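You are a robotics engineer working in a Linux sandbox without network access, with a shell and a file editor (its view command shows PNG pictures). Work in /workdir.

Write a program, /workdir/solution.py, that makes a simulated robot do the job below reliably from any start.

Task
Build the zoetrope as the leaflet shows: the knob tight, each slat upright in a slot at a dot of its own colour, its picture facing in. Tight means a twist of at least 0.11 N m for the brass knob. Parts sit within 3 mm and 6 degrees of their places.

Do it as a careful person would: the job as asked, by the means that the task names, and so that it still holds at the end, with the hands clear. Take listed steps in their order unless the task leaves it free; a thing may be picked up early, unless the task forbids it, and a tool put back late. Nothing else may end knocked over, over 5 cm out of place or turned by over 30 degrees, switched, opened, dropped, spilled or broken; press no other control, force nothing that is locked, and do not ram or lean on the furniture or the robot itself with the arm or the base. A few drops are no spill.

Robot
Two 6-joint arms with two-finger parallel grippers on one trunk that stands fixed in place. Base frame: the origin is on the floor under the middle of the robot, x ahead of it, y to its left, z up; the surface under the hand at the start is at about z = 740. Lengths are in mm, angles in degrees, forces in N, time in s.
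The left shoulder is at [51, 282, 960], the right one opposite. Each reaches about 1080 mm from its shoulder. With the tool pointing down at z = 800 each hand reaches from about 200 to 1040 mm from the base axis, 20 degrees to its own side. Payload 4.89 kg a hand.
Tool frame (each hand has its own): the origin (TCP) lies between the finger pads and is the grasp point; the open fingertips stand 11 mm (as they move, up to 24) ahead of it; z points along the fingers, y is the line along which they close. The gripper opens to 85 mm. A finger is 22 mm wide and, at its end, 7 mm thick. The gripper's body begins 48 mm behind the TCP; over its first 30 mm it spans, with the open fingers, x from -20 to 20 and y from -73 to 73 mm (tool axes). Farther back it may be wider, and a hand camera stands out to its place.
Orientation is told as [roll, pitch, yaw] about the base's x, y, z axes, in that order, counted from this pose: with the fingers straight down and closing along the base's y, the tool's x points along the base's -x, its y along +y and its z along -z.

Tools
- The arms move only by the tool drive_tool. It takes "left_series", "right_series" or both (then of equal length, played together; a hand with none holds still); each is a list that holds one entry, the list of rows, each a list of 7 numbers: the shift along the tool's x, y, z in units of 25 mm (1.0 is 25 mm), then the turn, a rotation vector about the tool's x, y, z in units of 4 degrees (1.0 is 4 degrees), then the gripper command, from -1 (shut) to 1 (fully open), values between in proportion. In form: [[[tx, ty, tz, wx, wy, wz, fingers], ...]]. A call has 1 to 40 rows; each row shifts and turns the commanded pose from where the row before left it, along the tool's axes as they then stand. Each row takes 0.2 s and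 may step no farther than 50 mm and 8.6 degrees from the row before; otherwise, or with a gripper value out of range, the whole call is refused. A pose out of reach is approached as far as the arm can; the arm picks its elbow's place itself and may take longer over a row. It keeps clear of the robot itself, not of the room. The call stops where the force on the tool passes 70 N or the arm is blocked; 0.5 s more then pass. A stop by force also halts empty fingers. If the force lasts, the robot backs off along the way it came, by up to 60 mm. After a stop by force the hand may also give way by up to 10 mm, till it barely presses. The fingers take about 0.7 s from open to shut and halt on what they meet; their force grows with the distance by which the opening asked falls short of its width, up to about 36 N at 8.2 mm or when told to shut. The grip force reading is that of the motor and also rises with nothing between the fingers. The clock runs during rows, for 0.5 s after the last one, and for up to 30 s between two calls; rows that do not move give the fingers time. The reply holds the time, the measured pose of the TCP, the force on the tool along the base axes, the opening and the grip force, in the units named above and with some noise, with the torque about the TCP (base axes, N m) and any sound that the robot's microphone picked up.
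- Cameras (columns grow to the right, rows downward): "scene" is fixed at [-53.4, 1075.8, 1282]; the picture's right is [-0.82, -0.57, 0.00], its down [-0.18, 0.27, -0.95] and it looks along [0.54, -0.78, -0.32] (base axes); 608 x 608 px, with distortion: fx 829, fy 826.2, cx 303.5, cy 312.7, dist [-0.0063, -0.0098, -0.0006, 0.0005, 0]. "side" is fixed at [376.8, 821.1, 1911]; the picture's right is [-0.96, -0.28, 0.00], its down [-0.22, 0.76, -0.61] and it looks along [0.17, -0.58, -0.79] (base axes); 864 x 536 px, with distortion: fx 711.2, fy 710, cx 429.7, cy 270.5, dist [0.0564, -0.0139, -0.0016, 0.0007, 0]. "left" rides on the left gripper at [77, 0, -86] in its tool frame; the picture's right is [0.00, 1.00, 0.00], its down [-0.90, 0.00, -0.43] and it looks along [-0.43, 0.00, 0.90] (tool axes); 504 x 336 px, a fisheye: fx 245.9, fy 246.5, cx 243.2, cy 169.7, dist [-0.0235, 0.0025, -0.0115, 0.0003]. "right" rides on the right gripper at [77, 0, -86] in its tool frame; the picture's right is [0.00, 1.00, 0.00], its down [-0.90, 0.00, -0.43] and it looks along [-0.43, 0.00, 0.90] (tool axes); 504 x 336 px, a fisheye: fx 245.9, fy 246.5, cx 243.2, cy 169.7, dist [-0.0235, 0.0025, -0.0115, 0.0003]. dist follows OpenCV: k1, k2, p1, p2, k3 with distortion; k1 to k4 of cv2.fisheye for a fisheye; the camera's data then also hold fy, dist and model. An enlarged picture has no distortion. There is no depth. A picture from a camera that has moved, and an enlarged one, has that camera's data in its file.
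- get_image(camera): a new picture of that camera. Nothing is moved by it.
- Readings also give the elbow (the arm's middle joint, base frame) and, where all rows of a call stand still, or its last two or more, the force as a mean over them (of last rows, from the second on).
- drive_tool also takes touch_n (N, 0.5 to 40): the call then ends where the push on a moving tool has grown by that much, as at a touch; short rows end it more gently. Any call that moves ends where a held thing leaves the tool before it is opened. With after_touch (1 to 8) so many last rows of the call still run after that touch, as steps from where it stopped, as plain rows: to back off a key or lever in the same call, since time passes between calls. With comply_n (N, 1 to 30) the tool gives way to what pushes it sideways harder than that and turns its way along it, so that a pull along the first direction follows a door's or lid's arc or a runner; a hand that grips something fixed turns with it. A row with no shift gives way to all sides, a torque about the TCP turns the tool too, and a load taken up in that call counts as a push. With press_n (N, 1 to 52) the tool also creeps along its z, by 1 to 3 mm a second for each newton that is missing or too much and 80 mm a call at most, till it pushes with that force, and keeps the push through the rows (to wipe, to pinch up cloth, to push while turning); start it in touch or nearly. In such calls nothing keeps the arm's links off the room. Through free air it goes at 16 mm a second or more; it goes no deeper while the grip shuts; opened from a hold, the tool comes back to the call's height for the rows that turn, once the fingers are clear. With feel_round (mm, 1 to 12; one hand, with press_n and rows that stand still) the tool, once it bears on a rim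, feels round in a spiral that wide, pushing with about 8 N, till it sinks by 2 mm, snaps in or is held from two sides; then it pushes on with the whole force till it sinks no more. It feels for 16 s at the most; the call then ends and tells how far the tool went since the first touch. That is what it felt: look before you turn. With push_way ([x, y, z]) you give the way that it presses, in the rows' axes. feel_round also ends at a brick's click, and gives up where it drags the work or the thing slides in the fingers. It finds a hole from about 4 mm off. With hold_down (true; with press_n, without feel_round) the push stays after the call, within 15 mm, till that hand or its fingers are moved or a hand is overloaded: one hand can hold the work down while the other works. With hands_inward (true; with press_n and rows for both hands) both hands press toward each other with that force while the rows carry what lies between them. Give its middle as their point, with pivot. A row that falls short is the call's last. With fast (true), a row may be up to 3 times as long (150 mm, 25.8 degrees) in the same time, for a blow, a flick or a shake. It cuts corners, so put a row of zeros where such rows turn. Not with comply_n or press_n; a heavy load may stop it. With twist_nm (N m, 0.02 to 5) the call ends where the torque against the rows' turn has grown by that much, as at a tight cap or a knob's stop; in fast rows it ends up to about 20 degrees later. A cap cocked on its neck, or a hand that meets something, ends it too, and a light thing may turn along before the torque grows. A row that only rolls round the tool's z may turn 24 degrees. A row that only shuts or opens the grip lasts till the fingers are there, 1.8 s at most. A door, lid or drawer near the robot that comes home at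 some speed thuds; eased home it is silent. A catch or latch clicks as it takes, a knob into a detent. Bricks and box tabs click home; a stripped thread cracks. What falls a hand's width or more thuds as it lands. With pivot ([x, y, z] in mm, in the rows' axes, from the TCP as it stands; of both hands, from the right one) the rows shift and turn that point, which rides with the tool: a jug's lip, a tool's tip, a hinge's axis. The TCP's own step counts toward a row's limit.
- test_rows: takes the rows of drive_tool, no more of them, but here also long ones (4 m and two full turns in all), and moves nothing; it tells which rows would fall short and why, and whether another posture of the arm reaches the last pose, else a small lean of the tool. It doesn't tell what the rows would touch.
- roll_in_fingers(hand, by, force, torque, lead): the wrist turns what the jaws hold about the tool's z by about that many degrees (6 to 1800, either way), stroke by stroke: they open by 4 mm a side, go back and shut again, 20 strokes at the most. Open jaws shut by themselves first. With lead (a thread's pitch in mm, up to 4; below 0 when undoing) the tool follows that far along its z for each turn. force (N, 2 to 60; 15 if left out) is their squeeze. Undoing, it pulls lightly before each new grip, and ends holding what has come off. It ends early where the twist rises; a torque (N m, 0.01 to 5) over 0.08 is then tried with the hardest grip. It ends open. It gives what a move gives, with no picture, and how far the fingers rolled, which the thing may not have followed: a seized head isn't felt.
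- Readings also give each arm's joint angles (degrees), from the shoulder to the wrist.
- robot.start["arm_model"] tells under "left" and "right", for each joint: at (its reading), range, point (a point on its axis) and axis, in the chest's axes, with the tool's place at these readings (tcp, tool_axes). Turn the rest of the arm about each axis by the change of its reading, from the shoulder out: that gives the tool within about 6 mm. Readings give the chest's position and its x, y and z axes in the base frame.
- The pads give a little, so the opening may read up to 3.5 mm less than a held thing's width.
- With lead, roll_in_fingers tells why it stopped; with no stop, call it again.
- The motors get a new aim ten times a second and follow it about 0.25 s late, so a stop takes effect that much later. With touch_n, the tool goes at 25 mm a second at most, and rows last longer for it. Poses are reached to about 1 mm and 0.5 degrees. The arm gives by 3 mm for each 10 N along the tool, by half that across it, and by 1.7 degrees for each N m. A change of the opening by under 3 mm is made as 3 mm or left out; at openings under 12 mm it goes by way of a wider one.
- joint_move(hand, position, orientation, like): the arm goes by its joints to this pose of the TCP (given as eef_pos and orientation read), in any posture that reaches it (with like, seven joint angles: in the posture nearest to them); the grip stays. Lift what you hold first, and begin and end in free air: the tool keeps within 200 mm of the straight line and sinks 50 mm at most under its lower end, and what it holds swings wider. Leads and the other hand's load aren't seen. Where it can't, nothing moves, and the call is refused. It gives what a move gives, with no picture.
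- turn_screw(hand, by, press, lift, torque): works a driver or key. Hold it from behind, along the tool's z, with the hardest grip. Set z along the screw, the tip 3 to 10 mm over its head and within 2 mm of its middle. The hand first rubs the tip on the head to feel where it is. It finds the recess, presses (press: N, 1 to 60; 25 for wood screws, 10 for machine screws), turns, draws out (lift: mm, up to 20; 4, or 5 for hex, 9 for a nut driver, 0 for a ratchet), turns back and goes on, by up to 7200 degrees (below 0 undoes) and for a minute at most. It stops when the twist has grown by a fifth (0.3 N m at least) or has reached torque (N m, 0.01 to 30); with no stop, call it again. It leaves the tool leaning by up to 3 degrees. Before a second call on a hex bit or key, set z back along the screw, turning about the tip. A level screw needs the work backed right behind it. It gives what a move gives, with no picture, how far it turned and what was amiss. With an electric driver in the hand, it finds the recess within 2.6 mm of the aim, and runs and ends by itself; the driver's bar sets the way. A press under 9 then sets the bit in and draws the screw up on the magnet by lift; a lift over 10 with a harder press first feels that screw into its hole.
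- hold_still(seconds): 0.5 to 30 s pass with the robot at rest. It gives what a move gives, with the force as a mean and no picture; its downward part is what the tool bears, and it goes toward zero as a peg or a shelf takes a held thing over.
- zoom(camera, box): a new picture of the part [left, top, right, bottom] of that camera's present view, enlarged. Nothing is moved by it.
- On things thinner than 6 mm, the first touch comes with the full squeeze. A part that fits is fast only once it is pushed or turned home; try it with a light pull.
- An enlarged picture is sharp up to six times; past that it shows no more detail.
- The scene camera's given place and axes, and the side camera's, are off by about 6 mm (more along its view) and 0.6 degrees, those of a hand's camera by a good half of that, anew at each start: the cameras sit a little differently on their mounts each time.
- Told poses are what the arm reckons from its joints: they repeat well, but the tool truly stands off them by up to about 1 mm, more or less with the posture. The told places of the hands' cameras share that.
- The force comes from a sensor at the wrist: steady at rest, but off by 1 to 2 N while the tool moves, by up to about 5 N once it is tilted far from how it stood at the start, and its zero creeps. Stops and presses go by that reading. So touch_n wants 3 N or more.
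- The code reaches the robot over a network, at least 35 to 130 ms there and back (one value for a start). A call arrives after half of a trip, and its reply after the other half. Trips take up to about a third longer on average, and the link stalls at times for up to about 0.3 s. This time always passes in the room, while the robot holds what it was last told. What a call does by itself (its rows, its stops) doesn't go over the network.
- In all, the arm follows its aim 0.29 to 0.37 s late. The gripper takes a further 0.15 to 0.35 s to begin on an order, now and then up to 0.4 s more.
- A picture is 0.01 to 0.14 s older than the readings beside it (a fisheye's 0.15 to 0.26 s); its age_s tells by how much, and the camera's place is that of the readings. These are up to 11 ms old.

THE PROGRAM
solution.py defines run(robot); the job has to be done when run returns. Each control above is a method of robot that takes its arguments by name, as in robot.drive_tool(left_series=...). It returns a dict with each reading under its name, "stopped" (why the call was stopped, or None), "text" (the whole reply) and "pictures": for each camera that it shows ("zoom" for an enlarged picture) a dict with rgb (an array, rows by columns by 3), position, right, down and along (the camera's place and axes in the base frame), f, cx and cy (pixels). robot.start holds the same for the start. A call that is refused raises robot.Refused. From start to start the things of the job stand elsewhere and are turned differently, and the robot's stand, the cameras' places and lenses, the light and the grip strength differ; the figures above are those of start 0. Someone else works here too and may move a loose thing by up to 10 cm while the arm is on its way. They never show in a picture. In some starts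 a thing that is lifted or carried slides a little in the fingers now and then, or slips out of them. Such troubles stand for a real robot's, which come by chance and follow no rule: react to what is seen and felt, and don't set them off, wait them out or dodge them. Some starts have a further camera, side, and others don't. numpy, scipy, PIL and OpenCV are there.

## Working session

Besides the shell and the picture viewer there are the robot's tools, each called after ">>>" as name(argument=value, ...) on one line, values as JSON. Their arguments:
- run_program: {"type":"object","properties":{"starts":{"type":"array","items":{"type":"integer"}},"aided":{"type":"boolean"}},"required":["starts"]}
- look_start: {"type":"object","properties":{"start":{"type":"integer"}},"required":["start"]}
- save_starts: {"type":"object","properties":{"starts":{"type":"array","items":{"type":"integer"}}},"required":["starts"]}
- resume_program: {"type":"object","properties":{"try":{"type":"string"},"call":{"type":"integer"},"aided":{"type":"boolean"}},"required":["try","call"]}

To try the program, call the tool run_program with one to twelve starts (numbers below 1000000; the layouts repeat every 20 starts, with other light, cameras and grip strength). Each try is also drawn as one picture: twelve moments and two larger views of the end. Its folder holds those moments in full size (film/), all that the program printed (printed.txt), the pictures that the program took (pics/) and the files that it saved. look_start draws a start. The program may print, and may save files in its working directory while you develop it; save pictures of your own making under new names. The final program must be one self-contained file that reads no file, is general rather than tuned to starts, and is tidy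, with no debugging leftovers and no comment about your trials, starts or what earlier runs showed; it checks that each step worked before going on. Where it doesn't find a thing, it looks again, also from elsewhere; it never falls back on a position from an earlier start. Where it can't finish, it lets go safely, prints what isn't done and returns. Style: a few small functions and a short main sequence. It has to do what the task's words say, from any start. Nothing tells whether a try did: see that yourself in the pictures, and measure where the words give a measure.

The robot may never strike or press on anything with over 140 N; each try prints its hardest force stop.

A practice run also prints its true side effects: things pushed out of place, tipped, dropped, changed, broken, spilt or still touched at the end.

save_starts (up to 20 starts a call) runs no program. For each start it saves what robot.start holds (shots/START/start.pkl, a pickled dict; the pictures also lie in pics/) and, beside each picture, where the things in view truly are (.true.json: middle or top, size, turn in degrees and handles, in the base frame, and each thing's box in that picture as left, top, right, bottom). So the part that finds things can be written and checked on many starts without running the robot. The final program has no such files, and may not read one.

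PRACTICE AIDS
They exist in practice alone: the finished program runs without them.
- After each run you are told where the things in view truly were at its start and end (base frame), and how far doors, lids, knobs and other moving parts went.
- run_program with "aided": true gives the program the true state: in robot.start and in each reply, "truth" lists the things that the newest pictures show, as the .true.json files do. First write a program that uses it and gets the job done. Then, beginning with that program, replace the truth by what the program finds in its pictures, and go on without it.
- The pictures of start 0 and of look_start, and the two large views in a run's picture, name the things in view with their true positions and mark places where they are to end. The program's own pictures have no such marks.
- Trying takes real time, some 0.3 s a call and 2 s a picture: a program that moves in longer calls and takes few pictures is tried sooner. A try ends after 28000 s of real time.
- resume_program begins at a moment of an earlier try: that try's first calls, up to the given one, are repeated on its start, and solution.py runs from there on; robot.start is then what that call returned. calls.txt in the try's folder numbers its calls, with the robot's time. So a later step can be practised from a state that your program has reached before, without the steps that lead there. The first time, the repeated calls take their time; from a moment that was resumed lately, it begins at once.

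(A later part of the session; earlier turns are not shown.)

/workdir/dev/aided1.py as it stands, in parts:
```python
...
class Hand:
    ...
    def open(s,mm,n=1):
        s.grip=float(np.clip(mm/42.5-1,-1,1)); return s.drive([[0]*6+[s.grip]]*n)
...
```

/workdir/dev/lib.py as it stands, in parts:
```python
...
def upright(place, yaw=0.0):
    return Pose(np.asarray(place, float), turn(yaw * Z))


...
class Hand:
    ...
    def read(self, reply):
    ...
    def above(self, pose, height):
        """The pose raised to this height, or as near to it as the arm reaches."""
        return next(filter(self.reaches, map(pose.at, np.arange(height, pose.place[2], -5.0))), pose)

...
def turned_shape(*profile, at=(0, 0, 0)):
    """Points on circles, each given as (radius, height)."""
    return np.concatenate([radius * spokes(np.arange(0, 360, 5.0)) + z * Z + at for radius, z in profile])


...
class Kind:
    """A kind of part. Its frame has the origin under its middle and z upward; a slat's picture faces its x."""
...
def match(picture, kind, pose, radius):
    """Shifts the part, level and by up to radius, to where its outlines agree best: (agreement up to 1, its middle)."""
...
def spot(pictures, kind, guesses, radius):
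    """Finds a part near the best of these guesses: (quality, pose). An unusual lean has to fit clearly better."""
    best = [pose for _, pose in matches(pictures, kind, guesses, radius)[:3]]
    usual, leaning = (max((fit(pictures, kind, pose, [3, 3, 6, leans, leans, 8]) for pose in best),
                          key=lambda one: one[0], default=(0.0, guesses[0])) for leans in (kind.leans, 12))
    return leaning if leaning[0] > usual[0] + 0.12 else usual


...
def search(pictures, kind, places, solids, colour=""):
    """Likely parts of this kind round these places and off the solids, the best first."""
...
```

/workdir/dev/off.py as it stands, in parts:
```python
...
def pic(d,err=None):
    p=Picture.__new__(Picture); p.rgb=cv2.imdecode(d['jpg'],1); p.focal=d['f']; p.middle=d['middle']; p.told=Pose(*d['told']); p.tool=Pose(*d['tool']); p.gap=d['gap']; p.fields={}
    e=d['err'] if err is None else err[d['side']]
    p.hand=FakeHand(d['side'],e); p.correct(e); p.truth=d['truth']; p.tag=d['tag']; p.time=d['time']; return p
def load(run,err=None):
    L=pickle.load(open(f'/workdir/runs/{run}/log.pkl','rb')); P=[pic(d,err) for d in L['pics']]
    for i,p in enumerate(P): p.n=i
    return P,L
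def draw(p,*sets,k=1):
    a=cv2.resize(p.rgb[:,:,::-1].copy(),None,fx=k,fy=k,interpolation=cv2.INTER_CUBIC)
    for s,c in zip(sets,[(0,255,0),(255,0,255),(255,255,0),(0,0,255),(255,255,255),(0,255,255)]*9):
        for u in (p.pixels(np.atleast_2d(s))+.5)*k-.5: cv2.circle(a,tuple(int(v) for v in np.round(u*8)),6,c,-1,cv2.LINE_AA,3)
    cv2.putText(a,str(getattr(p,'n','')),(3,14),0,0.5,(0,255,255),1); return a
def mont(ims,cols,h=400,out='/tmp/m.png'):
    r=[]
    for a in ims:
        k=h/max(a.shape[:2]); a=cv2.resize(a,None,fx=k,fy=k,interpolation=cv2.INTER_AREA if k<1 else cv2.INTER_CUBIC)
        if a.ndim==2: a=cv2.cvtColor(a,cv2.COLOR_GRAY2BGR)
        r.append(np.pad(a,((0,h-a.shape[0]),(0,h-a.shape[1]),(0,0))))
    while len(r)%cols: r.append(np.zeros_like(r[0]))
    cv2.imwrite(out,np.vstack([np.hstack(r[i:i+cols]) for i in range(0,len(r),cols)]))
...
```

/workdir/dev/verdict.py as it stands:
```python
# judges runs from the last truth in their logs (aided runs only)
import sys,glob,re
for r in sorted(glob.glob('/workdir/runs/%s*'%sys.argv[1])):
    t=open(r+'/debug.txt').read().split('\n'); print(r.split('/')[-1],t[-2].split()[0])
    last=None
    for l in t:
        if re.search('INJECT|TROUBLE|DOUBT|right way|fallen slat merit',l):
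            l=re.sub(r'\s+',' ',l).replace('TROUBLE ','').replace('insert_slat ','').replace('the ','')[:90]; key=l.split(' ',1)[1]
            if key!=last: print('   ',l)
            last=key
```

```bash
cd /workdir; for s in 69 77; do echo "=== $s"; grep -v '   \. \|   pic' runs/023_start$s/debug.txt | cut -c1-110 | tac | awk '{print} /INJECT/{exit}' | tac | grep -v 'HELD\|disc \|filled \[' | head -40; done
```

```text
=== 69
1277.3 INJECT drop purple slat [ 534.3 -112.3  974.6] filled 5
1327.0 survey 
     orange slat [ 702. -172.  749.] 0 
     blue slat [706. 294. 749.] 0 
     yellow slat [705. 227. 749.] 0 
     red slat [ 476. -278.  749.] 0 
     green slat [ 476. -409.  749.] 0 
     purple slat [ 476. -344.  749.] 0
1327.0 strays 
     purple fallen slat [555. -82. 807.] 68 
     purple fallen slat [ 479. -348.  807.] 22 
     purple fallen slat [567. -29. 759.] 22 
     purple fallen slat [ 561. -127.  759.] 45
1327.0 TROUBLE insert_slat the purple slat slipped out of the fingers
1343.2 confirm purple fallen slat [556.18 -81.88 811.59] 0.81 purple
1352.2 measure purple fallen slat [557.   -81.73 809.54] tilt 94.18 0.79
1352.2 take blue slat merit 6.8 of 2
1352.2 grasp [ 568.31 -133.89  859.79] yaw -16.82 lean 0.0 width 3.0
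1385.1 TROUBLE insert_slat the right hand has no way to take the purple fallen slat
1390.2 confirm purple fallen slat [556.19 -82.21 812.07] 0.81 purple
1399.2 measure purple fallen slat [556.98 -81.77 809.45] tilt 94.48 0.81
1399.2 take green slat merit 7.3 of 1
1399.2 grasp [ 608.67 -135.17  859.79] yaw 13.18 lean 0.0 width 3.0
1432.5 TROUBLE insert_slat the right hand has no way to take the purple fallen slat
1437.5 confirm purple fallen slat [555.99 -81.93 812.11] 0.81 purple
1446.6 measure purple fallen slat [557.2 -81.7 808.8] tilt 93.57 0.71
1446.6 TROUBLE insert_slat the right hand has no way to take the purple fallen slat
1451.4 confirm purple fallen slat [556.08 -81.84 812.07] 0.81 purple
1460.3 measure purple fallen slat [557.14 -81.83 809.23] tilt 94.55 0.79
1460.3 TROUBLE insert_slat the right hand has no way to take the purple fallen slat
1465.0 confirm purple fallen slat [556.12 -81.96 812.36] 0.82 purple
1474.0 measure purple fallen slat [557.03 -81.75 809.67] tilt 94.5 0.79
1474.0 TROUBLE insert_slat the right hand has no way to take the purple fallen slat
1478.8 confirm purple fallen slat [555.88 -81.49 811.96] 0.81 purple
1487.9 measure purple fallen slat [556.9  -81.76 809.59] tilt 94.61 0.79
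1487.9 TROUBLE insert_slat the right hand has no way to take the purple fallen slat
1492.5 confirm purple fallen slat [556.24 -81.52 812.54] 0.81 purple
1501.5 measure purple fallen slat [556.81 -81.74 809.92] tilt 94.6 0.81
1501.5 TROUBLE insert_slat the right hand has no way to take the purple fallen slat
1506.2 confirm purple fallen slat [556.01 -81.82 812.5 ] 0.82 purple
=== 77
1742.7 INJECT drop blue slat [666.4  24.9 973.3] filled 10
1791.2 survey 
     purple slat [715. 195. 750.] 0
1791.2 strays 
     blue fallen slat [653.  56. 808.] 68 
     blue fallen slat [837.  79. 760.] 68
1791.2 TROUBLE insert_slat the blue slat slipped out of the fingers
1811.0 confirm blue fallen slat [639.39  26.25 807.92] 0.76 blue
1820.0 measure blue fallen slat [646.97  34.23 824.75] tilt 85.63 0.17
1824.6 measure blue fallen slat [642.33  31.49 829.12] tilt 19.02 0.28
1824.6 measure blue fallen slat [647.95  43.18 805.16] tilt 89.49 0.4
1831.3 measure blue fallen slat [648.3   41.72 814.44] tilt 64.23 0.26
1831.3 measure blue fallen slat [647.61  32.93 830.5 ] tilt 96.09 0.26
1831.3 measure blue fallen slat [649.18  42.51 833.8 ] tilt 40.76 0.39
1841.5 measure blue fallen slat [647.47  43.77 804.54] tilt 90.08 0.32
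1841.5 measure blue fallen slat [649.93  33.27 816.59] tilt 93.74 0.42
1841.5 measure blue fallen slat [643.67  31.16 804.62] tilt 89.31 0.42
1841.5 measure blue fallen slat [639.11  31.2  790.4 ] tilt 21.7 0.21
1841.5 TROUBLE insert_slat the blue fallen slat is not where it was seen
1860.5 confirm blue slat [643.79 -16.75 842.08] 0.41 dull
1864.6 confirm blue slat [639.2  -29.47 843.57] 0.43 dull
1873.6 confirm blue slat [648.85 -23.1  843.04] 0.52 dull
1873.6 TROUBLE insert_slat the blue slat is not where it was seen
1884.8 confirm blue fallen slat [790.07  50.65 766.1 ] 0.54 dull
1889.7 confirm blue fallen slat [892.4   83.77 759.6 ] 0.0 dull
1897.2 confirm blue fallen slat [780.39  51.3  759.  ] 0.36 dull
1897.2 TROUBLE insert_slat the blue fallen slat is not where it was seen
1939.0 survey 
     purple slat [716. 195. 750.] 0
1939.0 strays 
     blue fallen slat [672.  75. 760.] 68 
     blue fallen slat [647.  39. 760.] 45 
     blue fallen slat [681.  13. 760.] 45 
     blue fallen slat [797.  41. 760.] 45
1957.0 confirm blue fallen slat [624.31  72.29 757.5 ] 0.43 dull
1961.4 confirm blue fallen slat [649.25  56.87 755.94] 0.76 dull
1968.7 confirm blue fallen slat [643.8   46.96 760.63] 0.48 blue
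1968.7 TROUBLE insert_slat the blue fallen slat is not where it was seen
1975.0 confirm blue fallen slat [687.49  71.82 761.92] 0.54 yellow
1979.2 confirm blue fallen slat [648.27  51.28 767.24] 0.8 dull
```

```bash
cd /workdir; awk '$1>2024 && $1<2122' runs/023_start68/debug.txt | grep -v pic | cut -c1-230 | tail -32
```

```text
2058.1    . r 1 rows  [524.1, -27.0, 1094.0] [2.2, 0.3, 45.0] gap 15.9 F [0.6, -0.3, 0.8] T [0.05, 0.05, 0.03]  
2060.0    . r 6 rows {'touch_n': 5.0} [524.1, -27.0, 1064.8] [2.2, 0.3, 45.0] gap 15.9 F [0.7, 0.1, 0.6] T [-0.03, 0.09, 0.05]  
2062.5    . r 9 rows {'touch_n': 5.0} [524.2, -26.9, 1039.3] [2.2, 0.3, 45.0] gap 15.9 F [0.7, 0.2, 0.6] T [-0.04, 0.1, 0.06]  
2063.8    . r 1 rows  [524.8, -27.7, 1039.0] [1.5, 0.2, 44.8] gap 2.8 F [2.9, -2.7, 0.3] T [-0.36, -0.28, 0.03]  
2064.7    . r 1 rows  [524.8, -27.7, 1039.0] [1.5, 0.2, 44.8] gap 2.8 F [2.9, -2.7, -0.2] T [-0.36, -0.3, 0.01]  
2064.7 HELD gripped yellow slat off [ 0.11 -0.14  0.03] tilt 1 gap 2.8
2067.1    . l 1 rows  [508.9, -10.9, 998.3] [15.1, -89.1, -60.4] gap 46.8 F [0.0, 0.6, 7.1] T [0.68, 0.72, 0.08]  
2068.0    . l 1 rows  [508.9, -10.9, 998.3] [15.1, -89.1, -60.4] gap 46.8 F [0.0, 0.4, 7.1] T [0.67, 0.73, 0.08]  
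2070.7    . l 10 rows  [460.8, 37.9, 998.7] [-1.0, -89.6, -44.3] gap 46.8 F [0.6, -0.7, 6.1] T [0.58, 0.62, 0.14]  
2075.4    . l 20 rows  [610.1, 209.3, 1077.1] [-0.6, -0.6, -0.1] gap 46.8 F [-0.2, 0.0, 0.0] T [0.0, -0.06, 0.0]  
2078.7    . l 13 rows  [399.1, 523.7, 1080.6] [0.0, 0.1, 0.3] gap 46.8 F [0.8, -0.5, -0.4] T [0.08, 0.1, 0.0]  
2084.6    . r 26 rows  [586.1, 50.8, 893.5] [-0.9, 1.1, -135.0] gap 2.8 F [-7.0, 12.0, 43.8] T [-0.03, 0.18, 0.01]  
2084.6 TROUBLE insert_slat the right hand did not get to [586.  45. 871.]
2087.3    . r 10 rows  [486.5, 57.8, 954.1] [-1.7, -0.6, -89.9] gap 2.8 F [-0.1, 0.0, 0.5] T [0.0, 0.0, 0.01]  
2088.7    . r 1 rows  [486.6, 57.8, 954.1] [-1.7, -0.6, -89.9] gap 15.9 F [-0.1, 0.0, 0.6] T [0.01, -0.01, 0.02]  heard: thud
2089.6    . r 1 rows  [486.6, 57.8, 954.1] [-1.7, -0.6, -89.9] gap 15.9 F [-0.3, 0.1, 0.9] T [-0.01, -0.04, 0.01]  
2091.5    . r 6 rows  [486.3, 57.6, 984.6] [-1.7, -0.6, -89.9] gap 15.9 F [-0.4, 0.2, 0.4] T [-0.01, -0.06, 0.05]  
2095.8    . r 18 rows  [400.0, -524.1, 1080.1] [0.1, -0.4, 0.1] gap 15.9 F [-0.6, 0.3, 0.2] T [-0.03, -0.07, 0.03]  
2100.1    . l 18 rows  [696.5, -11.4, 1027.3] [0.0, 0.1, 0.3] gap 46.8 F [0.2, 0.7, -0.2] T [-0.1, 0.01, 0.01]  
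2101.0    . l 1 rows  [696.5, -11.3, 1027.3] [0.0, 0.1, 0.3] gap 46.8 F [0.3, 0.7, -0.3] T [-0.11, 0.02, 0.01]  
2101.0 disc left [641.91 -10.22 797.78] 16.43 0.85
2101.0 filled [0, 1, 2, 3, 4, 5, 6, 7]
2107.1    . l 26 rows  [556.3, 61.7, 1062.7] [0.2, -0.3, -179.8] gap 46.8 F [0.7, 0.1, -0.3] T [-0.01, 0.07, 0.01]  
2108.0    . l 1 rows  [556.3, 61.6, 1062.6] [0.2, -0.3, -179.8] gap 46.8 F [0.9, 0.1, -0.2] T [0.0, 0.1, 0.01]  
2108.0 confirm yellow slat [466.16  73.89 792.06] 0.32 dull
2111.0    . l 10 rows  [530.4, 115.1, 1062.5] [0.0, -0.3, -129.9] gap 46.8 F [1.4, -0.2, -0.7] T [0.03, 0.17, 0.02]  
2111.9    . l 1 rows  [530.4, 115.1, 1062.5] [0.0, -0.3, -129.9] gap 46.8 F [1.5, 0.0, -0.6] T [0.01, 0.17, 0.01]  
2111.9 confirm yellow slat [505.72  50.87 790.1 ] 0.19 dull
2119.8    . l 35 rows  [531.7, 7.9, 1062.6] [0.3, -0.1, 130.1] gap 46.8 F [0.9, 1.0, -0.1] T [-0.12, 0.13, 0.01]  
2120.8    . l 1 rows  [531.7, 7.9, 1062.6] [0.3, -0.1, 130.1] gap 46.8 F [1.0, 0.9, -0.3] T [-0.11, 0.15, 0.0]  
2120.8 confirm yellow slat [456.44  67.07 790.69] 0.32 dull
2120.8 TROUBLE insert_slat the yellow slat is not where it was seen
```

```bash
cd /workdir; grep -v '   \. \|   pic' runs/023_start73/debug.txt | cut -c1-110 | awk '/^[0-9]/{t=$1} t>1220' | grep -v 'HELD\|disc \|filled \[\|grasp\|sunk' | head -120
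```

```text
1229.3 INJECT drop orange slat [624.5 113.7 974.4] filled 1
1277.7 survey 
     blue slat [706. 293. 749.] 0 
     yellow slat [706. 226. 749.] 0 
     orange slat [ 476. -213.  749.] 0 
     yellow slat [616. 226. 749.] 0 
     purple slat [615.  95. 749.] 0 
     green slat [615. 161. 749.] 0 
     blue slat [713.  96. 749.] 0 
     green slat [ 476. -411.  749.] 0 
     purple slat [ 476. -344.  749.] 0 
     orange slat [653. 108. 749.] 0
1277.7 strays 
     orange fallen slat [649.  93. 807.] 45 
     orange fallen slat [ 471. -216.  759.] 22 
     orange fallen slat [703. 175. 759.] 90 
     orange fallen slat [568. -94. 759.] 22 
     orange fallen slat [673.  48. 759.] 45
1277.7 TROUBLE insert_slat the orange slat slipped out of the fingers
1320.6 confirm orange slat [627.01  32.87 840.38] 0.5 dull
1324.7 confirm orange slat [621.35  21.01 841.66] 0.44 dull
1330.0 confirm orange slat [614.91  18.07 842.33] 0.29 dull
1330.0 TROUBLE insert_slat the orange slat is not where it was seen
1343.6 confirm orange slat [ 475.22 -212.32  790.83] 1.0 orange
1351.5 measure orange slat [ 475.49 -212.12  789.57] tilt 0.3 1.0
1351.5 take orange slat merit 6.4 of 2
1389.4 PLACED orange slat off [-1.08  0.01 -1.18] tilt 2
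1409.5 confirm yellow slat [704.47 227.27 790.82] 1.0 yellow
1417.3 measure yellow slat [705.57 227.3  788.41] tilt 0.16 1.0
1417.3 take yellow slat merit 6.3 of 2
1482.8 PLACED yellow slat off [-1.98 -1.05 -2.18] tilt 5
1494.0 confirm green slat [615.14 161.47 789.71] 1.0 green
1501.6 measure green slat [615.23 161.39 789.12] tilt 0.23 1.0
1501.6 take green slat merit 6.4 of 2
1521.8 INJECT drop green slat [650.5  14.1 973.7] filled 3
1571.0 survey 
     orange slat [653. 108. 749.] 0 
     blue slat [705. 293. 749.] 0 
     purple slat [615.  95. 749.] 0 
     yellow slat [615. 228. 749.] 0 
     purple slat [ 476. -344.  749.] 0 
     green slat [ 476. -410.  749.] 0 
     blue slat [711.  95. 749.] 0 
     orange slat [665.  86. 749.] 0
1571.0 strays 
     green fallen slat [645. 128. 759.] 45 
     green fallen slat [604. 112. 807.] 68 
     green fallen slat [639.  80. 759.] 45 
     green fallen slat [627. 168. 807.] 22
1571.0 TROUBLE insert_slat the green slat slipped out of the fingers
1589.3 confirm green slat [671.25 -48.7  839.45] 0.36 dull
1593.4 confirm green slat [663.86 -60.04 843.08] 0.54 dull
1598.8 confirm green slat [670.32 -43.95 843.62] 0.34 dull
1598.8 TROUBLE insert_slat the green slat is not where it was seen
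1607.7 confirm green slat [ 475.   -410.29  789.85] 1.0 green
1615.5 measure green slat [ 475.49 -410.19  788.89] tilt 0.3 1.0
1615.5 take green slat merit 6.5 of 2
1660.3 PLACED green slat off [-0.88 -2.71 -1.18] tilt 4
1679.2 confirm blue slat [704.82 293.25 790.76] 1.0 blue
1687.0 measure blue slat [705.37 293.26 789.28] tilt 0.22 1.0
1687.0 take blue slat merit 6.2 of 2
1725.4 PLACED blue slat off [-0.77  1.94 -1.18] tilt 1
1736.5 confirm purple slat [614.71  95.48 790.66] 1.0 purple
1744.2 measure purple slat [615.16  95.19 789.45] tilt 0.24 1.0
1744.2 take red slat merit 7.0 of 2
1776.4 TROUBLE insert_slat the left hand has no way to take the purple slat
1789.9 confirm purple slat [ 474.97 -344.22  790.53] 1.0 purple
1797.7 measure purple slat [ 475.41 -344.14  789.37] tilt 0.27 1.0
1797.7 take purple slat merit 6.1 of 1
1843.1 PLACED purple slat off [201.17 -98.03 -53.18] tilt 0
1863.0 confirm red slat [544.44 256.47 789.48] 1.0 red
1876.0 measure red slat [544.02 256.45 789.15] tilt 0.16 1.0
1876.0 take red slat merit 6.3 of 2
1902.1 INJECT drop red slat [ 587.1 -138.3  975.1] filled 5
1951.8 survey 
     orange slat [653. 108. 749.] 0 
     orange slat [665.  86. 749.] 0 
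     yellow slat [616. 226. 749.] 0 
     purple slat [616.  94. 749.] 0 
     blue slat [713.  97. 749.] 0
1951.8 strays 
     red fallen slat [ 401. -106.  759.] 90 
     red fallen slat [ 644. -109.  759.] 90 
     red fallen slat [ 598. -109.  759.] 45 
     red fallen slat [ 647. -186.  759.] 22
1951.8 TROUBLE insert_slat the red slat slipped out of the fingers
1971.4 confirm red slat [ 589.63 -135.57  843.59] 1.0 red
1979.2 measure red slat [ 589.62 -136.39  841.49] tilt 3.16 1.0
1979.2 take red slat merit 5.3 of 2
2013.7 PLACED red slat off [-1.93  0.62 -1.18] tilt 4
2032.8 confirm orange slat [673.12  95.99 790.65] 0.52 green
2043.9 confirm orange slat [660.2  128.83 789.39] 0.51 green
2052.9 confirm orange slat [642.2  118.73 791.2 ] 0.52 dull
2052.9 TROUBLE insert_slat the orange slat is not where it was seen
2061.9 confirm orange slat [669.17  89.78 783.9 ] 0.57 orange
2066.1 confirm orange slat [651.77 107.62 785.92] 0.41 orange
2071.4 confirm orange slat [673.74  91.39 792.1 ] 0.31 orange
2071.4 TROUBLE insert_slat the orange slat is not where it was seen
2114.2 survey 
     purple slat [615.  95. 749.] 0 
     yellow slat [616. 226. 749.] 0 
     blue slat [713.  96. 749.] 0 
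     orange slat [665. 104. 749.] 0
2114.2 strays 
     orange fallen slat [677.  86. 759.] 22 
     orange fallen slat [703. 179. 759.] 90 
     orange fallen slat [666. 150. 807.] 45 
     orange fallen slat [703. 290. 759.] 45
2157.1 confirm orange slat [669.77  96.   788.41] 0.55 orange
2161.4 confirm orange slat [653.33 111.05 788.05] 0.41 orange
2166.8 confirm orange slat [674.4  111.62 788.05] 0.36 dull
2166.8 TROUBLE insert_slat the orange slat is not where it was seen
2172.6 confirm orange fallen slat [669.57  90.62 760.55] 0.64 dull
2176.9 confirm orange fallen slat [670.11  87.43 760.41] 0.68 dull
2184.3 confirm orange fallen slat [670.75  87.87 763.88] 0.72 dull
2184.3 TROUBLE insert_slat the orange fallen slat is not where it was seen
2190.5 confirm orange fallen slat [705.38 178.57 757.95] 0.69 dull
2194.8 confirm orange fallen slat [712.22 155.22 757.58] 0.44 dull
2202.2 confirm orange fallen slat [708.8  225.92 759.42] 0.78 dull
2202.2 TROUBLE insert_slat the orange fallen slat is not where it was seen
```

```bash
cd /workdir; grep '   pic' runs/023_start73/debug.txt | awk '$1>2170 && $1<2186 {print $1,$3}'; grep '   pic' runs/023_start77/debug.txt | awk '$1>1810 && $1<1842 {print $1,$3}';  grep -v '   \. \|   pic' runs/023_start72/debug.txt | cut -c1-110 | tac | awk '{print} /INJECT/{exit}' | tac | grep -v 'HELD\|disc \|filled \[' | head -50
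```

```text
2172.6 221
2176.9 222
2184.3 223
1811.0 161
1815.2 162
1820.0 163
1824.6 164
1831.3 165
1841.5 166
1865.6 INJECT drop green slat [799.4 219.  973.2] filled 9
1913.7 survey 
     purple slat [815. 195. 749.] 0
1913.7 strays 
     green fallen slat [738. 258. 759.] 68
1913.7 TROUBLE insert_slat the green slat slipped out of the fingers
1937.0 confirm green slat [746.98 110.09 840.82] 0.44 dull
1946.2 confirm green slat [785.37 112.54 837.01] 0.57 dull
1954.3 confirm green slat [744.02 105.96 842.26] 0.39 dull
1954.3 TROUBLE insert_slat the green slat is not where it was seen
1958.8 confirm green fallen slat [739.69 261.14 752.72] 0.97 green
1968.4 measure green fallen slat [740.07 260.93 751.22] tilt 90.67 0.98
1968.4 take green fallen slat merit 4.0 of 38
1968.4 grasp [740.07 260.93 768.31] yaw -50.75 lean 0.0 width 34.05
2054.6 confirm green fallen slat [633.97 114.28 749.73] 0.98 green
2064.2 measure green fallen slat [633.55 113.99 750.71] tilt 89.9 0.98
2068.8 right way round 0.21672061 0.5429615 66.5 60.5
2068.8 take green fallen slat merit 1.3 of 2
2068.8 grasp [642.7  134.   768.12] yaw -114.58 lean 0.0 width 34.01
2097.2 take green slat merit 7.5 of 2
2097.2 grasp [ 675.88   25.39 1041.31] yaw 44.74 lean 0.12 width 3.0
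2136.0 sunk green slat (0.0, 0.0, 0) 13.53 of 22 moved [ 0.69 -0.55]
2140.8 PLACED green slat off [-1.57 -0.26 -1.15] tilt 4
2190.8 survey 
     purple slat [814. 196. 749.] 0
2190.8 strays 
     blue fallen slat [887.   4. 807.] 22 
     blue fallen slat [868. -41. 807.] 68
2210.1 confirm blue fallen slat [886.38   8.75 807.65] 0.64 blue
2216.7 measure blue fallen slat [878.2   24.54 816.78] tilt 81.94 0.24
2223.4 measure blue fallen slat [864.5   14.95 857.7 ] tilt 24.13 0.19
2223.4 measure blue fallen slat [858.69  14.48 828.86] tilt 26.51 0.14
2230.6 measure blue fallen slat [857.39  20.51 869.69] tilt 61.31 0.22
2230.6 measure blue fallen slat [870.49   9.37 829.71] tilt 90.36 0.16
2230.6 measure blue fallen slat [867.56  15.12 847.78] tilt 45.55 0.19
2235.8 measure blue fallen slat [877.37  -2.01 823.67] tilt 22.24 0.39
2235.8 measure blue fallen slat [865.76  29.37 846.97] tilt 72.6 0.2
2235.8 measure blue fallen slat [870.51  13.27 836.47] tilt 26.72 0.22
2235.8 measure blue fallen slat [857.85  19.74 868.21] tilt 60.74 0.24
2235.8 TROUBLE insert_slat the blue fallen slat is not where it was seen
2248.5 confirm blue fallen slat [839.96 -23.43 808.09] 0.48 blue
2255.6 confirm blue fallen slat [838.88  -6.49 806.25] 0.5 blue
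2262.5 confirm blue fallen slat [840.62 -23.91 804.68] 0.44 blue
2262.5 TROUBLE insert_slat the blue fallen slat is not where it was seen
2304.7 survey 
     purple slat [814. 195. 749.] 0
2304.7 strays 
     blue fallen slat [910. -20. 759.] 22 
     blue fallen slat [864.  27. 807.] 22 
     blue fallen slat [910.  74. 759.] 22 
```

```bash
cd /workdir/dev; n=$(grep '   pic' ../runs/023_start72/debug.txt | awk '$1>2209 && $1<2236 {printf "%s,",$3}'); cat > a_tmp.py <<E
from off import *
ims=[]
for s,idx in ((73,(221,222,223)),(77,(161,162,163,164,165)),(72,[$n][:4])):
    L=pickle.load(open(f'/workdir/runs/023_start{s}/log.pkl','rb'))
    for i in idx:
        p=pic(L['pics'][i]); p.n='%d/%d'%(s,i); ims.append(draw(p))
    del L
mont(ims,4,380)
E
python a_tmp.py
```

```text
(no output)
```

View /tmp/m.png

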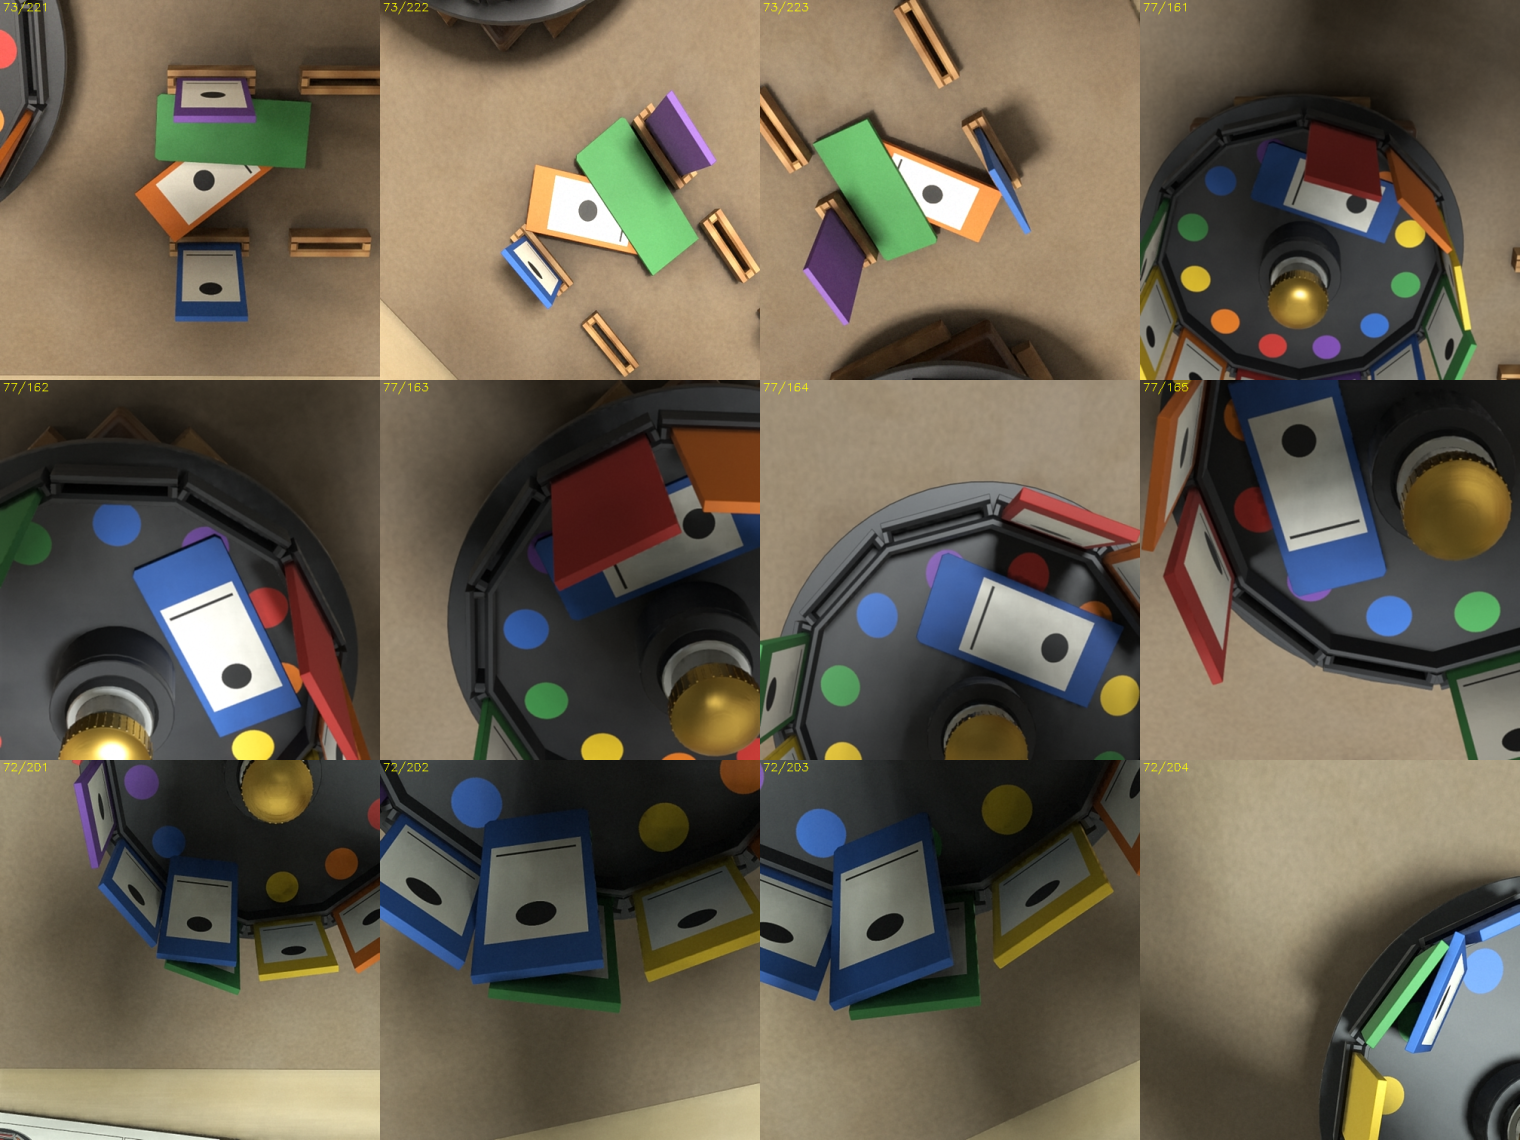

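```bash
cd /workdir; python dev/verdict.py 023_start74 | tail -32; grep -n 'missed' runs/023_start74/debug.txt | head
```

```text
023_start74 2502.6
    834.4 INJECT drop orange slat [673.1 148.7 974.7] filled 1
    880.3 orange slat slipped out of fingers
    932.0 orange slat is not where it was seen
    1140.0 INJECT drop blue slat [726.7 -21.6 974.1] filled 4
    1187.0 blue slat slipped out of fingers
    1213.3 blue slat is not where it was seen
    1479.5 take orange fallen slat merit -2.4 of 1
    1548.4 right way round 0.04928841 0.6222962 56.0 54.5
    1548.4 take orange fallen slat merit 1.3 of 2
    1570.2 fingers missed orange fallen slat
    1583.9 take orange fallen slat merit 3.4 of 45
    1657.9 right way round 0.4848644 0.19427072 50.5 49.5
    1657.9 take orange fallen slat merit 1.5 of 2
    1883.0 blue slat is not where it was seen
    1968.2 take blue fallen slat merit 3.9 of 19
    2038.7 right way round 0.18617281 0.5762172 60.0 200.5
    2038.7 take blue fallen slat merit 1.5 of 2
    2061.4 fingers missed blue fallen slat
    2077.9 blue fallen slat is not where it was seen
    2210.9 take blue fallen slat merit 0.4 of 16
    2281.2 blue fallen slat slipped out of fingers
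    2312.4 blue slat is not where it was seen
    2330.2 take blue fallen slat merit 2.6 of 22
    2393.0 blue fallen slat slipped out of fingers
    2421.0 take blue fallen slat merit -4.5 of 2
    2445.2 INJECT drop blue fallen slat [480. 14.6 908.8] filled 
    2491.9 blue fallen slat slipped out of fingers
994:1570.2 TROUBLE insert_slat the fingers missed the orange fallen slat
1317:2061.4 TROUBLE insert_slat the fingers missed the blue fallen slat
```

```bash
cd /workdir; awk '$1>1540 && $1<1571' runs/023_start74/debug.txt | cut -c1-250; awk '$1>2038 && $1<2062' runs/023_start74/debug.txt | cut -c1-250
```

```text
1543.1    . l 17 rows  [455.9, 44.1, 915.2] [0.1, 0.3, -45.2] gap 46.8 F [0.3, -0.2, 0.9] T [0.05, 0.03, -0.01]  
1543.9    . l 1 rows  [455.9, 44.1, 915.3] [0.1, 0.3, -45.2] gap 46.8 F [0.3, -0.5, 0.7] T [0.07, 0.02, 0.0]  
1543.9    pic 149 look<view<view_of<measure<examine
1543.9 measure orange fallen slat [486.24  11.9  750.25] tilt 90.48 0.98
1547.5    . l 12 rows  [564.9, 11.9, 915.2] [0.1, 0.1, -0.2] gap 46.8 F [-0.3, -1.1, 0.9] T [0.14, -0.06, 0.01]  
1548.4    . l 1 rows  [564.9, 11.9, 915.3] [0.1, 0.2, -0.2] gap 46.8 F [-0.4, -0.9, 0.7] T [0.12, -0.08, 0.01]  
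1548.4    pic 150 look<view<view_of<pass_upright<fetch_slat
1548.4 right way round 0.04928841 0.6222962 56.0 54.5
1548.4 take orange fallen slat merit 1.3 of 2
1548.4 grasp [477.01  -8.07 767.32] yaw 65.21 lean 0.0 width 34.02
1552.3    . l 14 rows  [478.7, -7.4, 908.9] [0.3, 0.0, 65.1] gap 46.8 F [0.0, -0.9, 1.2] T [0.12, -0.01, 0.0]  
1553.2    . l 1 rows  [478.6, -7.4, 909.0] [0.3, 0.0, 65.1] gap 46.8 F [-0.1, -0.8, 1.3] T [0.1, -0.03, 0.0]  
1554.0    . l 1 rows  [478.6, -7.4, 908.9] [0.3, 0.0, 65.1] gap 46.8 F [0.2, -0.9, 1.0] T [0.1, 0.0, 0.01]  
1559.4    . l 24 rows {'touch_n': 5.0} [478.6, -7.7, 791.1] [0.3, 0.0, 65.1] gap 46.8 F [-0.5, -0.4, 1.1] T [0.06, -0.12, 0.01]  
1562.0    . l 9 rows {'touch_n': 5.0} [478.7, -7.7, 770.6] [0.3, 0.0, 65.1] gap 46.8 F [-0.2, -0.7, 1.7] T [0.06, -0.06, -0.02] stopped in row 9 (left hand): the force on the tool changed by as much as was asked; the commanded pose now li 
1563.2    . l 3 rows  [478.7, -7.7, 772.8] [0.3, 0.0, 65.1] gap 46.8 F [-0.7, -0.4, 0.6] T [0.05, -0.13, -0.01]  
1564.6    . l 1 rows  [479.3, -7.7, 775.8] [-0.1, 0.1, 65.1] gap 0.0 F [1.6, -1.9, 8.7] T [0.02, -0.06, -0.02]  
1565.5    . l 1 rows  [479.2, -7.6, 775.7] [-0.1, 0.1, 65.1] gap 0.0 F [1.3, -1.7, 8.4] T [0.05, -0.04, -0.02]  
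1567.5    . l 1 rows  [479.2, -7.5, 775.3] [-0.1, 0.0, 65.1] gap 47.6 F [-0.1, -0.2, 0.5] T [0.02, -0.01, 0.0]  
1568.3    . l 1 rows  [479.2, -7.5, 775.3] [-0.1, 0.0, 65.1] gap 47.6 F [0.3, -0.3, 0.6] T [0.03, 0.02, -0.02]  
1570.2    . l 6 rows  [478.7, -7.5, 802.5] [-0.1, 0.0, 65.1] gap 47.6 F [0.1, -0.6, 0.3] T [0.08, -0.03, -0.04]  
1570.2 TROUBLE insert_slat the fingers missed the orange fallen slat
2038.7    . l 1 rows  [550.1, 18.8, 915.3] [0.2, 0.0, 0.0] gap 16.0 F [-0.3, -0.8, 0.9] T [0.09, -0.05, 0.01]  
2038.7    pic 197 look<view<view_of<pass_upright<fetch_slat
2038.7 right way round 0.18617281 0.5762172 60.0 200.5
2038.7 take blue fallen slat merit 1.5 of 2
2038.7 grasp [480.87  38.52 767.98] yaw -114.72 lean 0.0 width 34.01
2043.6    . l 20 rows  [482.8, 38.9, 908.3] [0.1, 0.1, -114.6] gap 16.0 F [0.2, -0.6, 0.7] T [0.08, 0.01, 0.01]  
2044.9    . l 1 rows  [482.8, 38.9, 908.4] [0.1, 0.1, -114.6] gap 46.8 F [0.1, -0.4, 0.6] T [0.05, 0.0, 0.0]  
2045.7    . l 1 rows  [482.8, 38.9, 908.4] [0.1, 0.1, -114.6] gap 46.8 F [0.1, -0.4, 0.7] T [0.03, -0.01, 0.0]  
2051.1    . l 24 rows {'touch_n': 5.0} [480.2, 38.5, 793.3] [0.1, 0.1, -114.6] gap 46.8 F [0.1, -1.0, 1.0] T [0.11, -0.01, 0.0]  
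2053.8    . l 9 rows {'touch_n': 5.0} [480.3, 38.2, 770.5] [0.1, 0.0, -114.6] gap 46.8 F [-0.1, -0.3, 1.9] T [0.01, -0.04, -0.04] stopped in row 9 (left hand): the force on the tool changed by as much as was asked; the commanded pose now li 
2055.0    . l 3 rows  [480.3, 38.4, 772.6] [0.1, 0.1, -114.6] gap 46.8 F [-0.6, -0.5, 0.3] T [0.05, -0.13, -0.05]  
2056.5    . l 1 rows  [480.3, 38.4, 773.0] [0.1, 0.0, -114.6] gap 0.0 F [-0.9, 0.0, 2.5] T [0.0, -0.09, -0.01]  
2057.3    . l 1 rows  [480.3, 38.4, 773.0] [0.1, 0.0, -114.6] gap 0.0 F [-0.6, -0.1, 2.1] T [-0.01, -0.09, -0.01]  
2058.7    . l 1 rows  [480.4, 38.8, 772.4] [0.3, 0.0, -114.6] gap 46.8 F [-0.6, -0.6, 0.3] T [0.08, -0.12, -0.03]  
2059.5    . l 1 rows  [480.4, 38.8, 772.4] [0.3, 0.0, -114.6] gap 46.8 F [-0.6, -0.5, 0.6] T [0.07, -0.11, -0.03]  
2061.4    . l 6 rows  [479.9, 38.3, 802.0] [0.2, 0.0, -114.6] gap 46.8 F [-0.2, -0.5, 0.0] T [0.04, -0.05, -0.02]  
2061.4 TROUBLE insert_slat the fingers missed the blue fallen slat
```

```bash
cd /workdir; cat > dev/a_tmp.py <<'E'
import glob,re
for r in sorted(glob.glob('/workdir/runs/02[23]*')):
    t=[l for l in open(r+'/debug.txt').read().split('\n') if ' pic ' not in l]
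    for i,l in enumerate(t):
        if re.match(r'[\d.]+ grasp',l) and 'fallen' in t[i-1] and 'width 3' in l and 'width 3.' not in l:
            z=float(re.search(r'\[([-\d. ]+)\]',l).group(1).split()[2]); 
            if z>772: continue
            seq=[]
            for m in t[i+4:i+13]:
                if 'HELD' in m: seq.append('HELD '+m.split('off')[1].split('tilt')[0]); break
                if '   . ' in m:
                    p=re.findall(r'\[([-\d., ]+)\]',m); zz=float(p[0].split(',')[2])
                    if zz<780: seq.append('%.1f/%s/F%s%s'%(zz,re.search(r'gap ([\d.]+)',m).group(1),p[2].split(',')[2].strip(),'*' if 'stopped' in m else ''))
            print(r[-11:],z,l.split('lean')[1].split()[0],' '.join(seq[:3]+seq[-1:]))
E
python dev/a_tmp.py
```

```text
022_start24 768.65 0.0 770.6/47.2/F0.8* 772.6/47.2/F0.5 772.7/34.1/F0.5 HELD  [-0.48  0.61  0.19] 
022_start24 768.5 0.0 770.6/47.2/F1.0* 772.7/47.2/F0.0 772.9/34.1/F1.0 HELD  [-94.75  70.51 -89.85] 
022_start24 771.43 0.0 770.7/47.2/F0.0 772.2/34.1/F3.9 772.2/34.1/F3.8 HELD  [-70.34 112.78 -85.78] 
022_start24 771.69 0.0 771.5/47.2/F0.5 772.4/34.1/F3.4 772.4/34.1/F2.0 HELD  [-100.64   95.52  -86.14] 
022_start25 771.45 20.0 773.7/47.2/F0.8* 775.4/47.2/F-0.9 775.4/34.0/F-0.5 HELD  [ 0.77 -0.05  0.99] 
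022_start25 768.71 0.0 
022_start25 769.09 0.0 770.8/47.2/F1.3* 772.9/47.2/F-0.3 773.0/34.0/F-0.1 HELD  [0.69 0.43 1.65] 
022_start25 768.93 0.0 771.0/46.8/F0.9* 773.0/46.8/F-0.1 773.0/34.0/F-0.1 HELD  [-0.94  0.05  0.27] 
022_start32 770.62 20.0 772.4/47.4/F1.6 774.3/34.0/F6.2 774.3/34.0/F4.1 HELD  [ 0.09 -1.16 -0.05] 
022_start32 768.02 0.0 770.2/46.6/F2.3 771.7/34.0/F5.9 771.7/34.0/F6.0 HELD  [0.75 0.13 0.08] 
022_start32 769.3 0.0 770.0/46.6/F2.4 772.1/34.0/F6.0 772.1/34.0/F5.5 HELD  [-1.08 -0.15  0.96] 
022_start49 765.69 20.0 772.3/47.2/F2.1* 774.0/47.2/F0.9 774.0/34.0/F1.6 HELD  [-0.28  0.9  -1.1 ] 
022_start49 768.19 0.0 769.9/47.5/F2.5* 771.6/47.5/F1.5 771.7/34.0/F1.4 HELD  [ 0.57  0.91 -0.13] 
022_start49 767.15 0.0 769.9/47.2/F2.7* 772.1/47.2/F1.7 772.2/34.0/F2.2 HELD  [-1.08 -0.53 -1.1 ] 
022_start56 767.71 0.0 770.4/47.2/F1.5* 772.4/47.2/F0.5 772.5/34.0/F0.5 HELD  [-0.73 -0.1  -0.39] 
022_start56 767.92 0.0 770.5/46.8/F1.4* 772.6/46.8/F0.1 772.8/34.0/F0.8 HELD  [-0.33  0.12 -0.85] 
022_start56 767.56 0.0 770.6/46.8/F0.8* 772.0/46.8/F0.1 772.2/34.0/F0.3 HELD  [ 0.08 -0.5  -0.65] 
022_start56 766.96 0.0 770.5/47.2/F1.0* 772.6/47.2/F-0.8 772.7/34.0/F-0.8 HELD  [ 0.2   0.45 -0.43] 
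022_start56 767.89 0.0 770.6/46.8/F0.8* 772.6/46.8/F-1.0 772.8/34.0/F-0.9 HELD  [ 0.39 -0.04 -0.93] 
022_start56 767.87 0.0 770.3/47.2/F2.4 772.2/34.0/F7.8 772.2/34.0/F9.7 HELD  [-0.05  0.45  0.48] 
022_start56 768.45 0.0 770.3/46.8/F0.9* 772.6/46.8/F-0.7 772.6/34.0/F-0.6 HELD  [-0.04 -0.05 -0.42] 
022_start60 768.25 0.0 770.4/47.1/F-0.4* 772.6/47.1/F-0.4 772.6/33.8/F-0.5 HELD  [ 28.05 233.25 -89.99] 
022_start60 767.59 0.0 770.3/46.7/F-0.2* 772.5/46.7/F-1.2 772.5/33.8/F-1.0 HELD  [-171.91  145.26  -89.97] 
022_start60 768.39 0.0 770.4/47.1/F2.7 772.1/33.8/F6.8 772.1/33.8/F6.8 HELD  [ 28.66 231.98 -90.25] 
022_start60 768.67 0.0 770.4/46.7/F-0.1* 772.3/46.7/F-1.3 772.3/33.8/F-1.2 HELD  [-278.67   23.22  -89.93] 
022_start60 767.81 0.0 770.6/47.1/F2.8 772.3/33.8/F8.6 772.3/33.8/F7.3 HELD  [ 30.31 231.16 -90.7 ] 
022_start62 768.68 0.0 771.0/46.8/F0.3* 772.9/46.8/F-0.7 773.2/0.0/F0.3 772.6/47.7/F-0.9
022_start62 768.3 0.0 
022_start62 769.09 0.0 
022_start62 768.27 0.0 
022_start62 768.27 0.0 
022_start62 768.49 0.0 
022_start62 768.03 0.0 
023_start61 768.23 0.0 770.6/47.2/F0.5* 772.8/47.2/F-0.6 772.8/34.0/F-0.3 HELD  [-0.19 -0.26 -0.1 ] 
023_start61 768.04 0.0 770.2/46.8/F0.3* 772.4/46.8/F-1.0 772.5/34.0/F-0.2 HELD  [-0.32  0.33  0.  ] 
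023_start61 767.39 0.0 770.6/47.2/F-0.2* 772.7/47.2/F-0.7 772.7/34.0/F-0.5 HELD  [-0.07  0.18  0.57] 
023_start61 768.46 0.0 770.0/47.2/F2.3 771.8/34.0/F6.3 771.8/34.0/F5.8 HELD  [-0.36 -0.76  0.92] 
023_start61 767.62 0.0 769.9/47.7/F3.1 771.8/34.0/F8.4 771.8/34.0/F6.9 HELD  [ 0.49 -0.25  0.36] 
023_start61 767.86 20.0 773.0/47.2/F-0.4* 775.1/47.2/F-0.6 775.9/0.0/F1.6 774.9/47.7/F-1.0
023_start63 766.6 0.0 770.5/46.8/F0.6* 772.6/46.8/F-1.1 772.9/34.0/F0.9 HELD  [-0.12  0.13 -1.33] 
023_start63 767.48 0.0 770.4/47.5/F0.4* 772.2/47.5/F-0.6 772.4/34.0/F0.8 HELD  [-0.48  0.05 -1.13] 
023_start63 767.58 0.0 770.0/46.8/F1.6* 772.4/46.8/F0.9 772.6/34.0/F1.7 HELD  [-1.    0.12 -0.82] 
023_start63 767.58 0.0 770.6/47.2/F0.3* 772.7/47.2/F-0.8 772.8/34.0/F-0.4 HELD  [-0.48  0.08 -0.52] 
023_start63 767.45 0.0 770.7/47.2/F0.2* 772.4/47.2/F-1.0 772.5/34.0/F-0.7 HELD  [ -13.12 -263.22  -91.01] 
023_start66 768.9 0.0 771.0/47.2/F0.1* 773.0/47.2/F-0.6 773.1/34.0/F-0.6 HELD  [-0.89  0.08  0.61] 
023_start66 767.56 0.0 771.0/46.8/F0.4* 773.3/46.8/F-0.5 773.5/34.0/F0.2 HELD  [-0.07  0.4  -0.11] 
023_start66 769.65 0.0 770.9/47.2/F0.3* 773.0/47.2/F-0.5 772.9/34.0/F-0.5 HELD  [-0.27  0.02  0.52] 
023_start66 768.27 0.0 771.1/47.2/F0.4* 773.0/47.2/F-0.5 773.1/34.0/F-0.5 HELD  [-0.81 -0.7   0.01] 
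023_start68 768.6 0.0 770.9/47.2/F1.5* 773.0/47.2/F0.6 773.2/34.0/F1.5 HELD  [ 0.03 -0.18  0.28] 
023_start68 769.26 0.0 771.1/47.2/F0.9* 773.1/47.2/F-0.3 773.1/34.0/F0.0 HELD  [-0.69 -0.62  0.64] 
023_start68 767.53 0.0 771.3/47.2/F1.1* 773.0/47.2/F0.2 773.0/34.0/F0.3 HELD  [ 0.12 -0.4   0.86] 
023_start68 771.25 0.0 770.9/46.8/F2.6 772.7/34.0/F5.9 772.7/34.0/F7.5 HELD  [-0.75  0.07  1.94] 
023_start68 771.33 0.0 771.1/47.2/F0.8 772.8/34.0/F4.3 772.8/34.0/F4.3 HELD  [-0.54 -1.25  3.06] 
023_start70 766.83 20.0 772.9/47.3/F1.3* 775.0/47.3/F0.2 775.0/33.9/F0.3 HELD  [ 0.57  0.39 -0.28] 
023_start70 768.6 0.0 770.9/46.8/F3.8 772.4/33.9/F9.3 772.4/33.9/F7.5 HELD  [1.36 0.75 1.09] 
023_start70 771.15 20.0 773.1/47.3/F2.1* 775.0/47.3/F0.5 775.1/33.9/F0.8 HELD  [-1.07 -0.03  0.21] 
023_start70 769.01 0.0 770.8/46.8/F1.4* 772.7/46.8/F0.9 772.7/33.9/F0.6 HELD  [1.63 0.18 1.63] 
023_start72 768.45 0.0 770.8/47.2/F0.7* 772.9/47.2/F-0.5 773.0/34.0/F-0.3 HELD  [-0.6   0.29  1.27] 
023_start72 768.31 0.0 770.9/46.8/F1.1* 772.7/46.8/F0.0 772.9/34.0/F0.9 HELD  [0.33 0.4  0.16] 
023_start72 768.31 0.0 770.8/47.2/F1.0* 773.1/47.2/F0.2 773.1/34.0/F0.5 HELD  [-0.54 -0.23  0.23] 
023_start72 768.12 0.0 771.1/46.8/F1.4* 772.7/46.8/F0.1 772.8/34.0/F0.2 HELD  [ 0.19  0.34 -0.29] 
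023_start73 768.76 0.0 770.5/46.9/F1.6* 772.7/46.9/F1.5 772.8/33.9/F2.4 HELD  [-0.09  0.14  0.36] 
023_start74 771.91 0.0 770.5/47.2/F2.2 772.2/34.0/F3.0 772.2/34.0/F4.5 HELD  [ 1.02  0.87 -0.6 ] 
023_start74 767.32 0.0 770.6/46.8/F1.7* 772.8/46.8/F0.6 775.8/0.0/F8.7 775.3/47.6/F0.6
023_start74 768.25 0.0 770.7/47.6/F2.0* 772.5/47.6/F0.4 772.7/34.0/F0.9 HELD  [ 0.02 -0.47  0.69] 
023_start74 768.48 0.0 770.4/47.6/F3.3 772.2/34.0/F8.8 772.2/34.0/F8.6 HELD  [-0.24  0.05 -0.11] 
023_start74 767.98 0.0 770.5/46.8/F1.9* 772.6/46.8/F0.3 773.0/0.0/F2.5 772.4/46.8/F0.6
023_start74 767.06 0.0 770.5/47.2/F2.4* 772.7/47.2/F0.7 772.9/34.0/F1.5 HELD  [ 0.11 -0.85 -0.79] 
023_start74 767.3 0.0 770.7/47.2/F1.6* 772.5/47.2/F0.1 772.7/34.0/F0.8 HELD  [-0.06 -0.21 -0.98] 
```

```bash
cd /workdir
cp -r dev/src dev/src_v6; cd dev; cat > a_tmp.py <<'E'
from off import *
import glob,re
BORE = Kind("bore", [(turned_shape((4.3, 0)), dark)], turned_shape((4.3, 0)), 8, 0, grain=0.4)
BORE2 = Kind("bore", [(turned_shape((4.3, 0)), hollow)], turned_shape((4.3, 0)), 8, 0, grain=0.4)
for r in sorted(glob.glob('/workdir/runs/02[03]*')):
    t=open(r+'/debug.txt').read().split('\n')
    try: L=pickle.load(open(r+'/log.pkl','rb'))
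    except Exception as e: continue
    out=[]; last=[]
    for l in t:
        if '   pic' in l: last.append(int(l.split()[2]))
        if 'measure knob' in l and len(out)<8:
            m=np.array([float(x) for x in re.search(r'\[([-\d. ]+)\]',l).group(1).split()])
            for i in last[-2:]:
                p=pic(L['pics'][i]); q=[spot([p],B,[upright(m+9.5*Z)],3) for B in (BORE,BORE2)]
                out.append('%.2f/%.2f'%(q[0][0],q[1][0]))
            sp=[x for x in t if 'spindle left' in x][0]; s=np.array([float(x) for x in re.search(r'\[([-\d. ]+)\]',sp).group(1).split()])
            if len(out)==2: rel=(m-s)[:2]
    print(r[-11:],np.round(rel),*out); del L
E
python a_tmp.py
```

```text
Traceback (most recent call last):
  File "/workdir/dev/a_tmp.py", line 19, in <module>
    print(r[-11:],np.round(rel),*out); del L
                           ^^^
NameError: name 'rel' is not defined. Did you mean: 're'?
```

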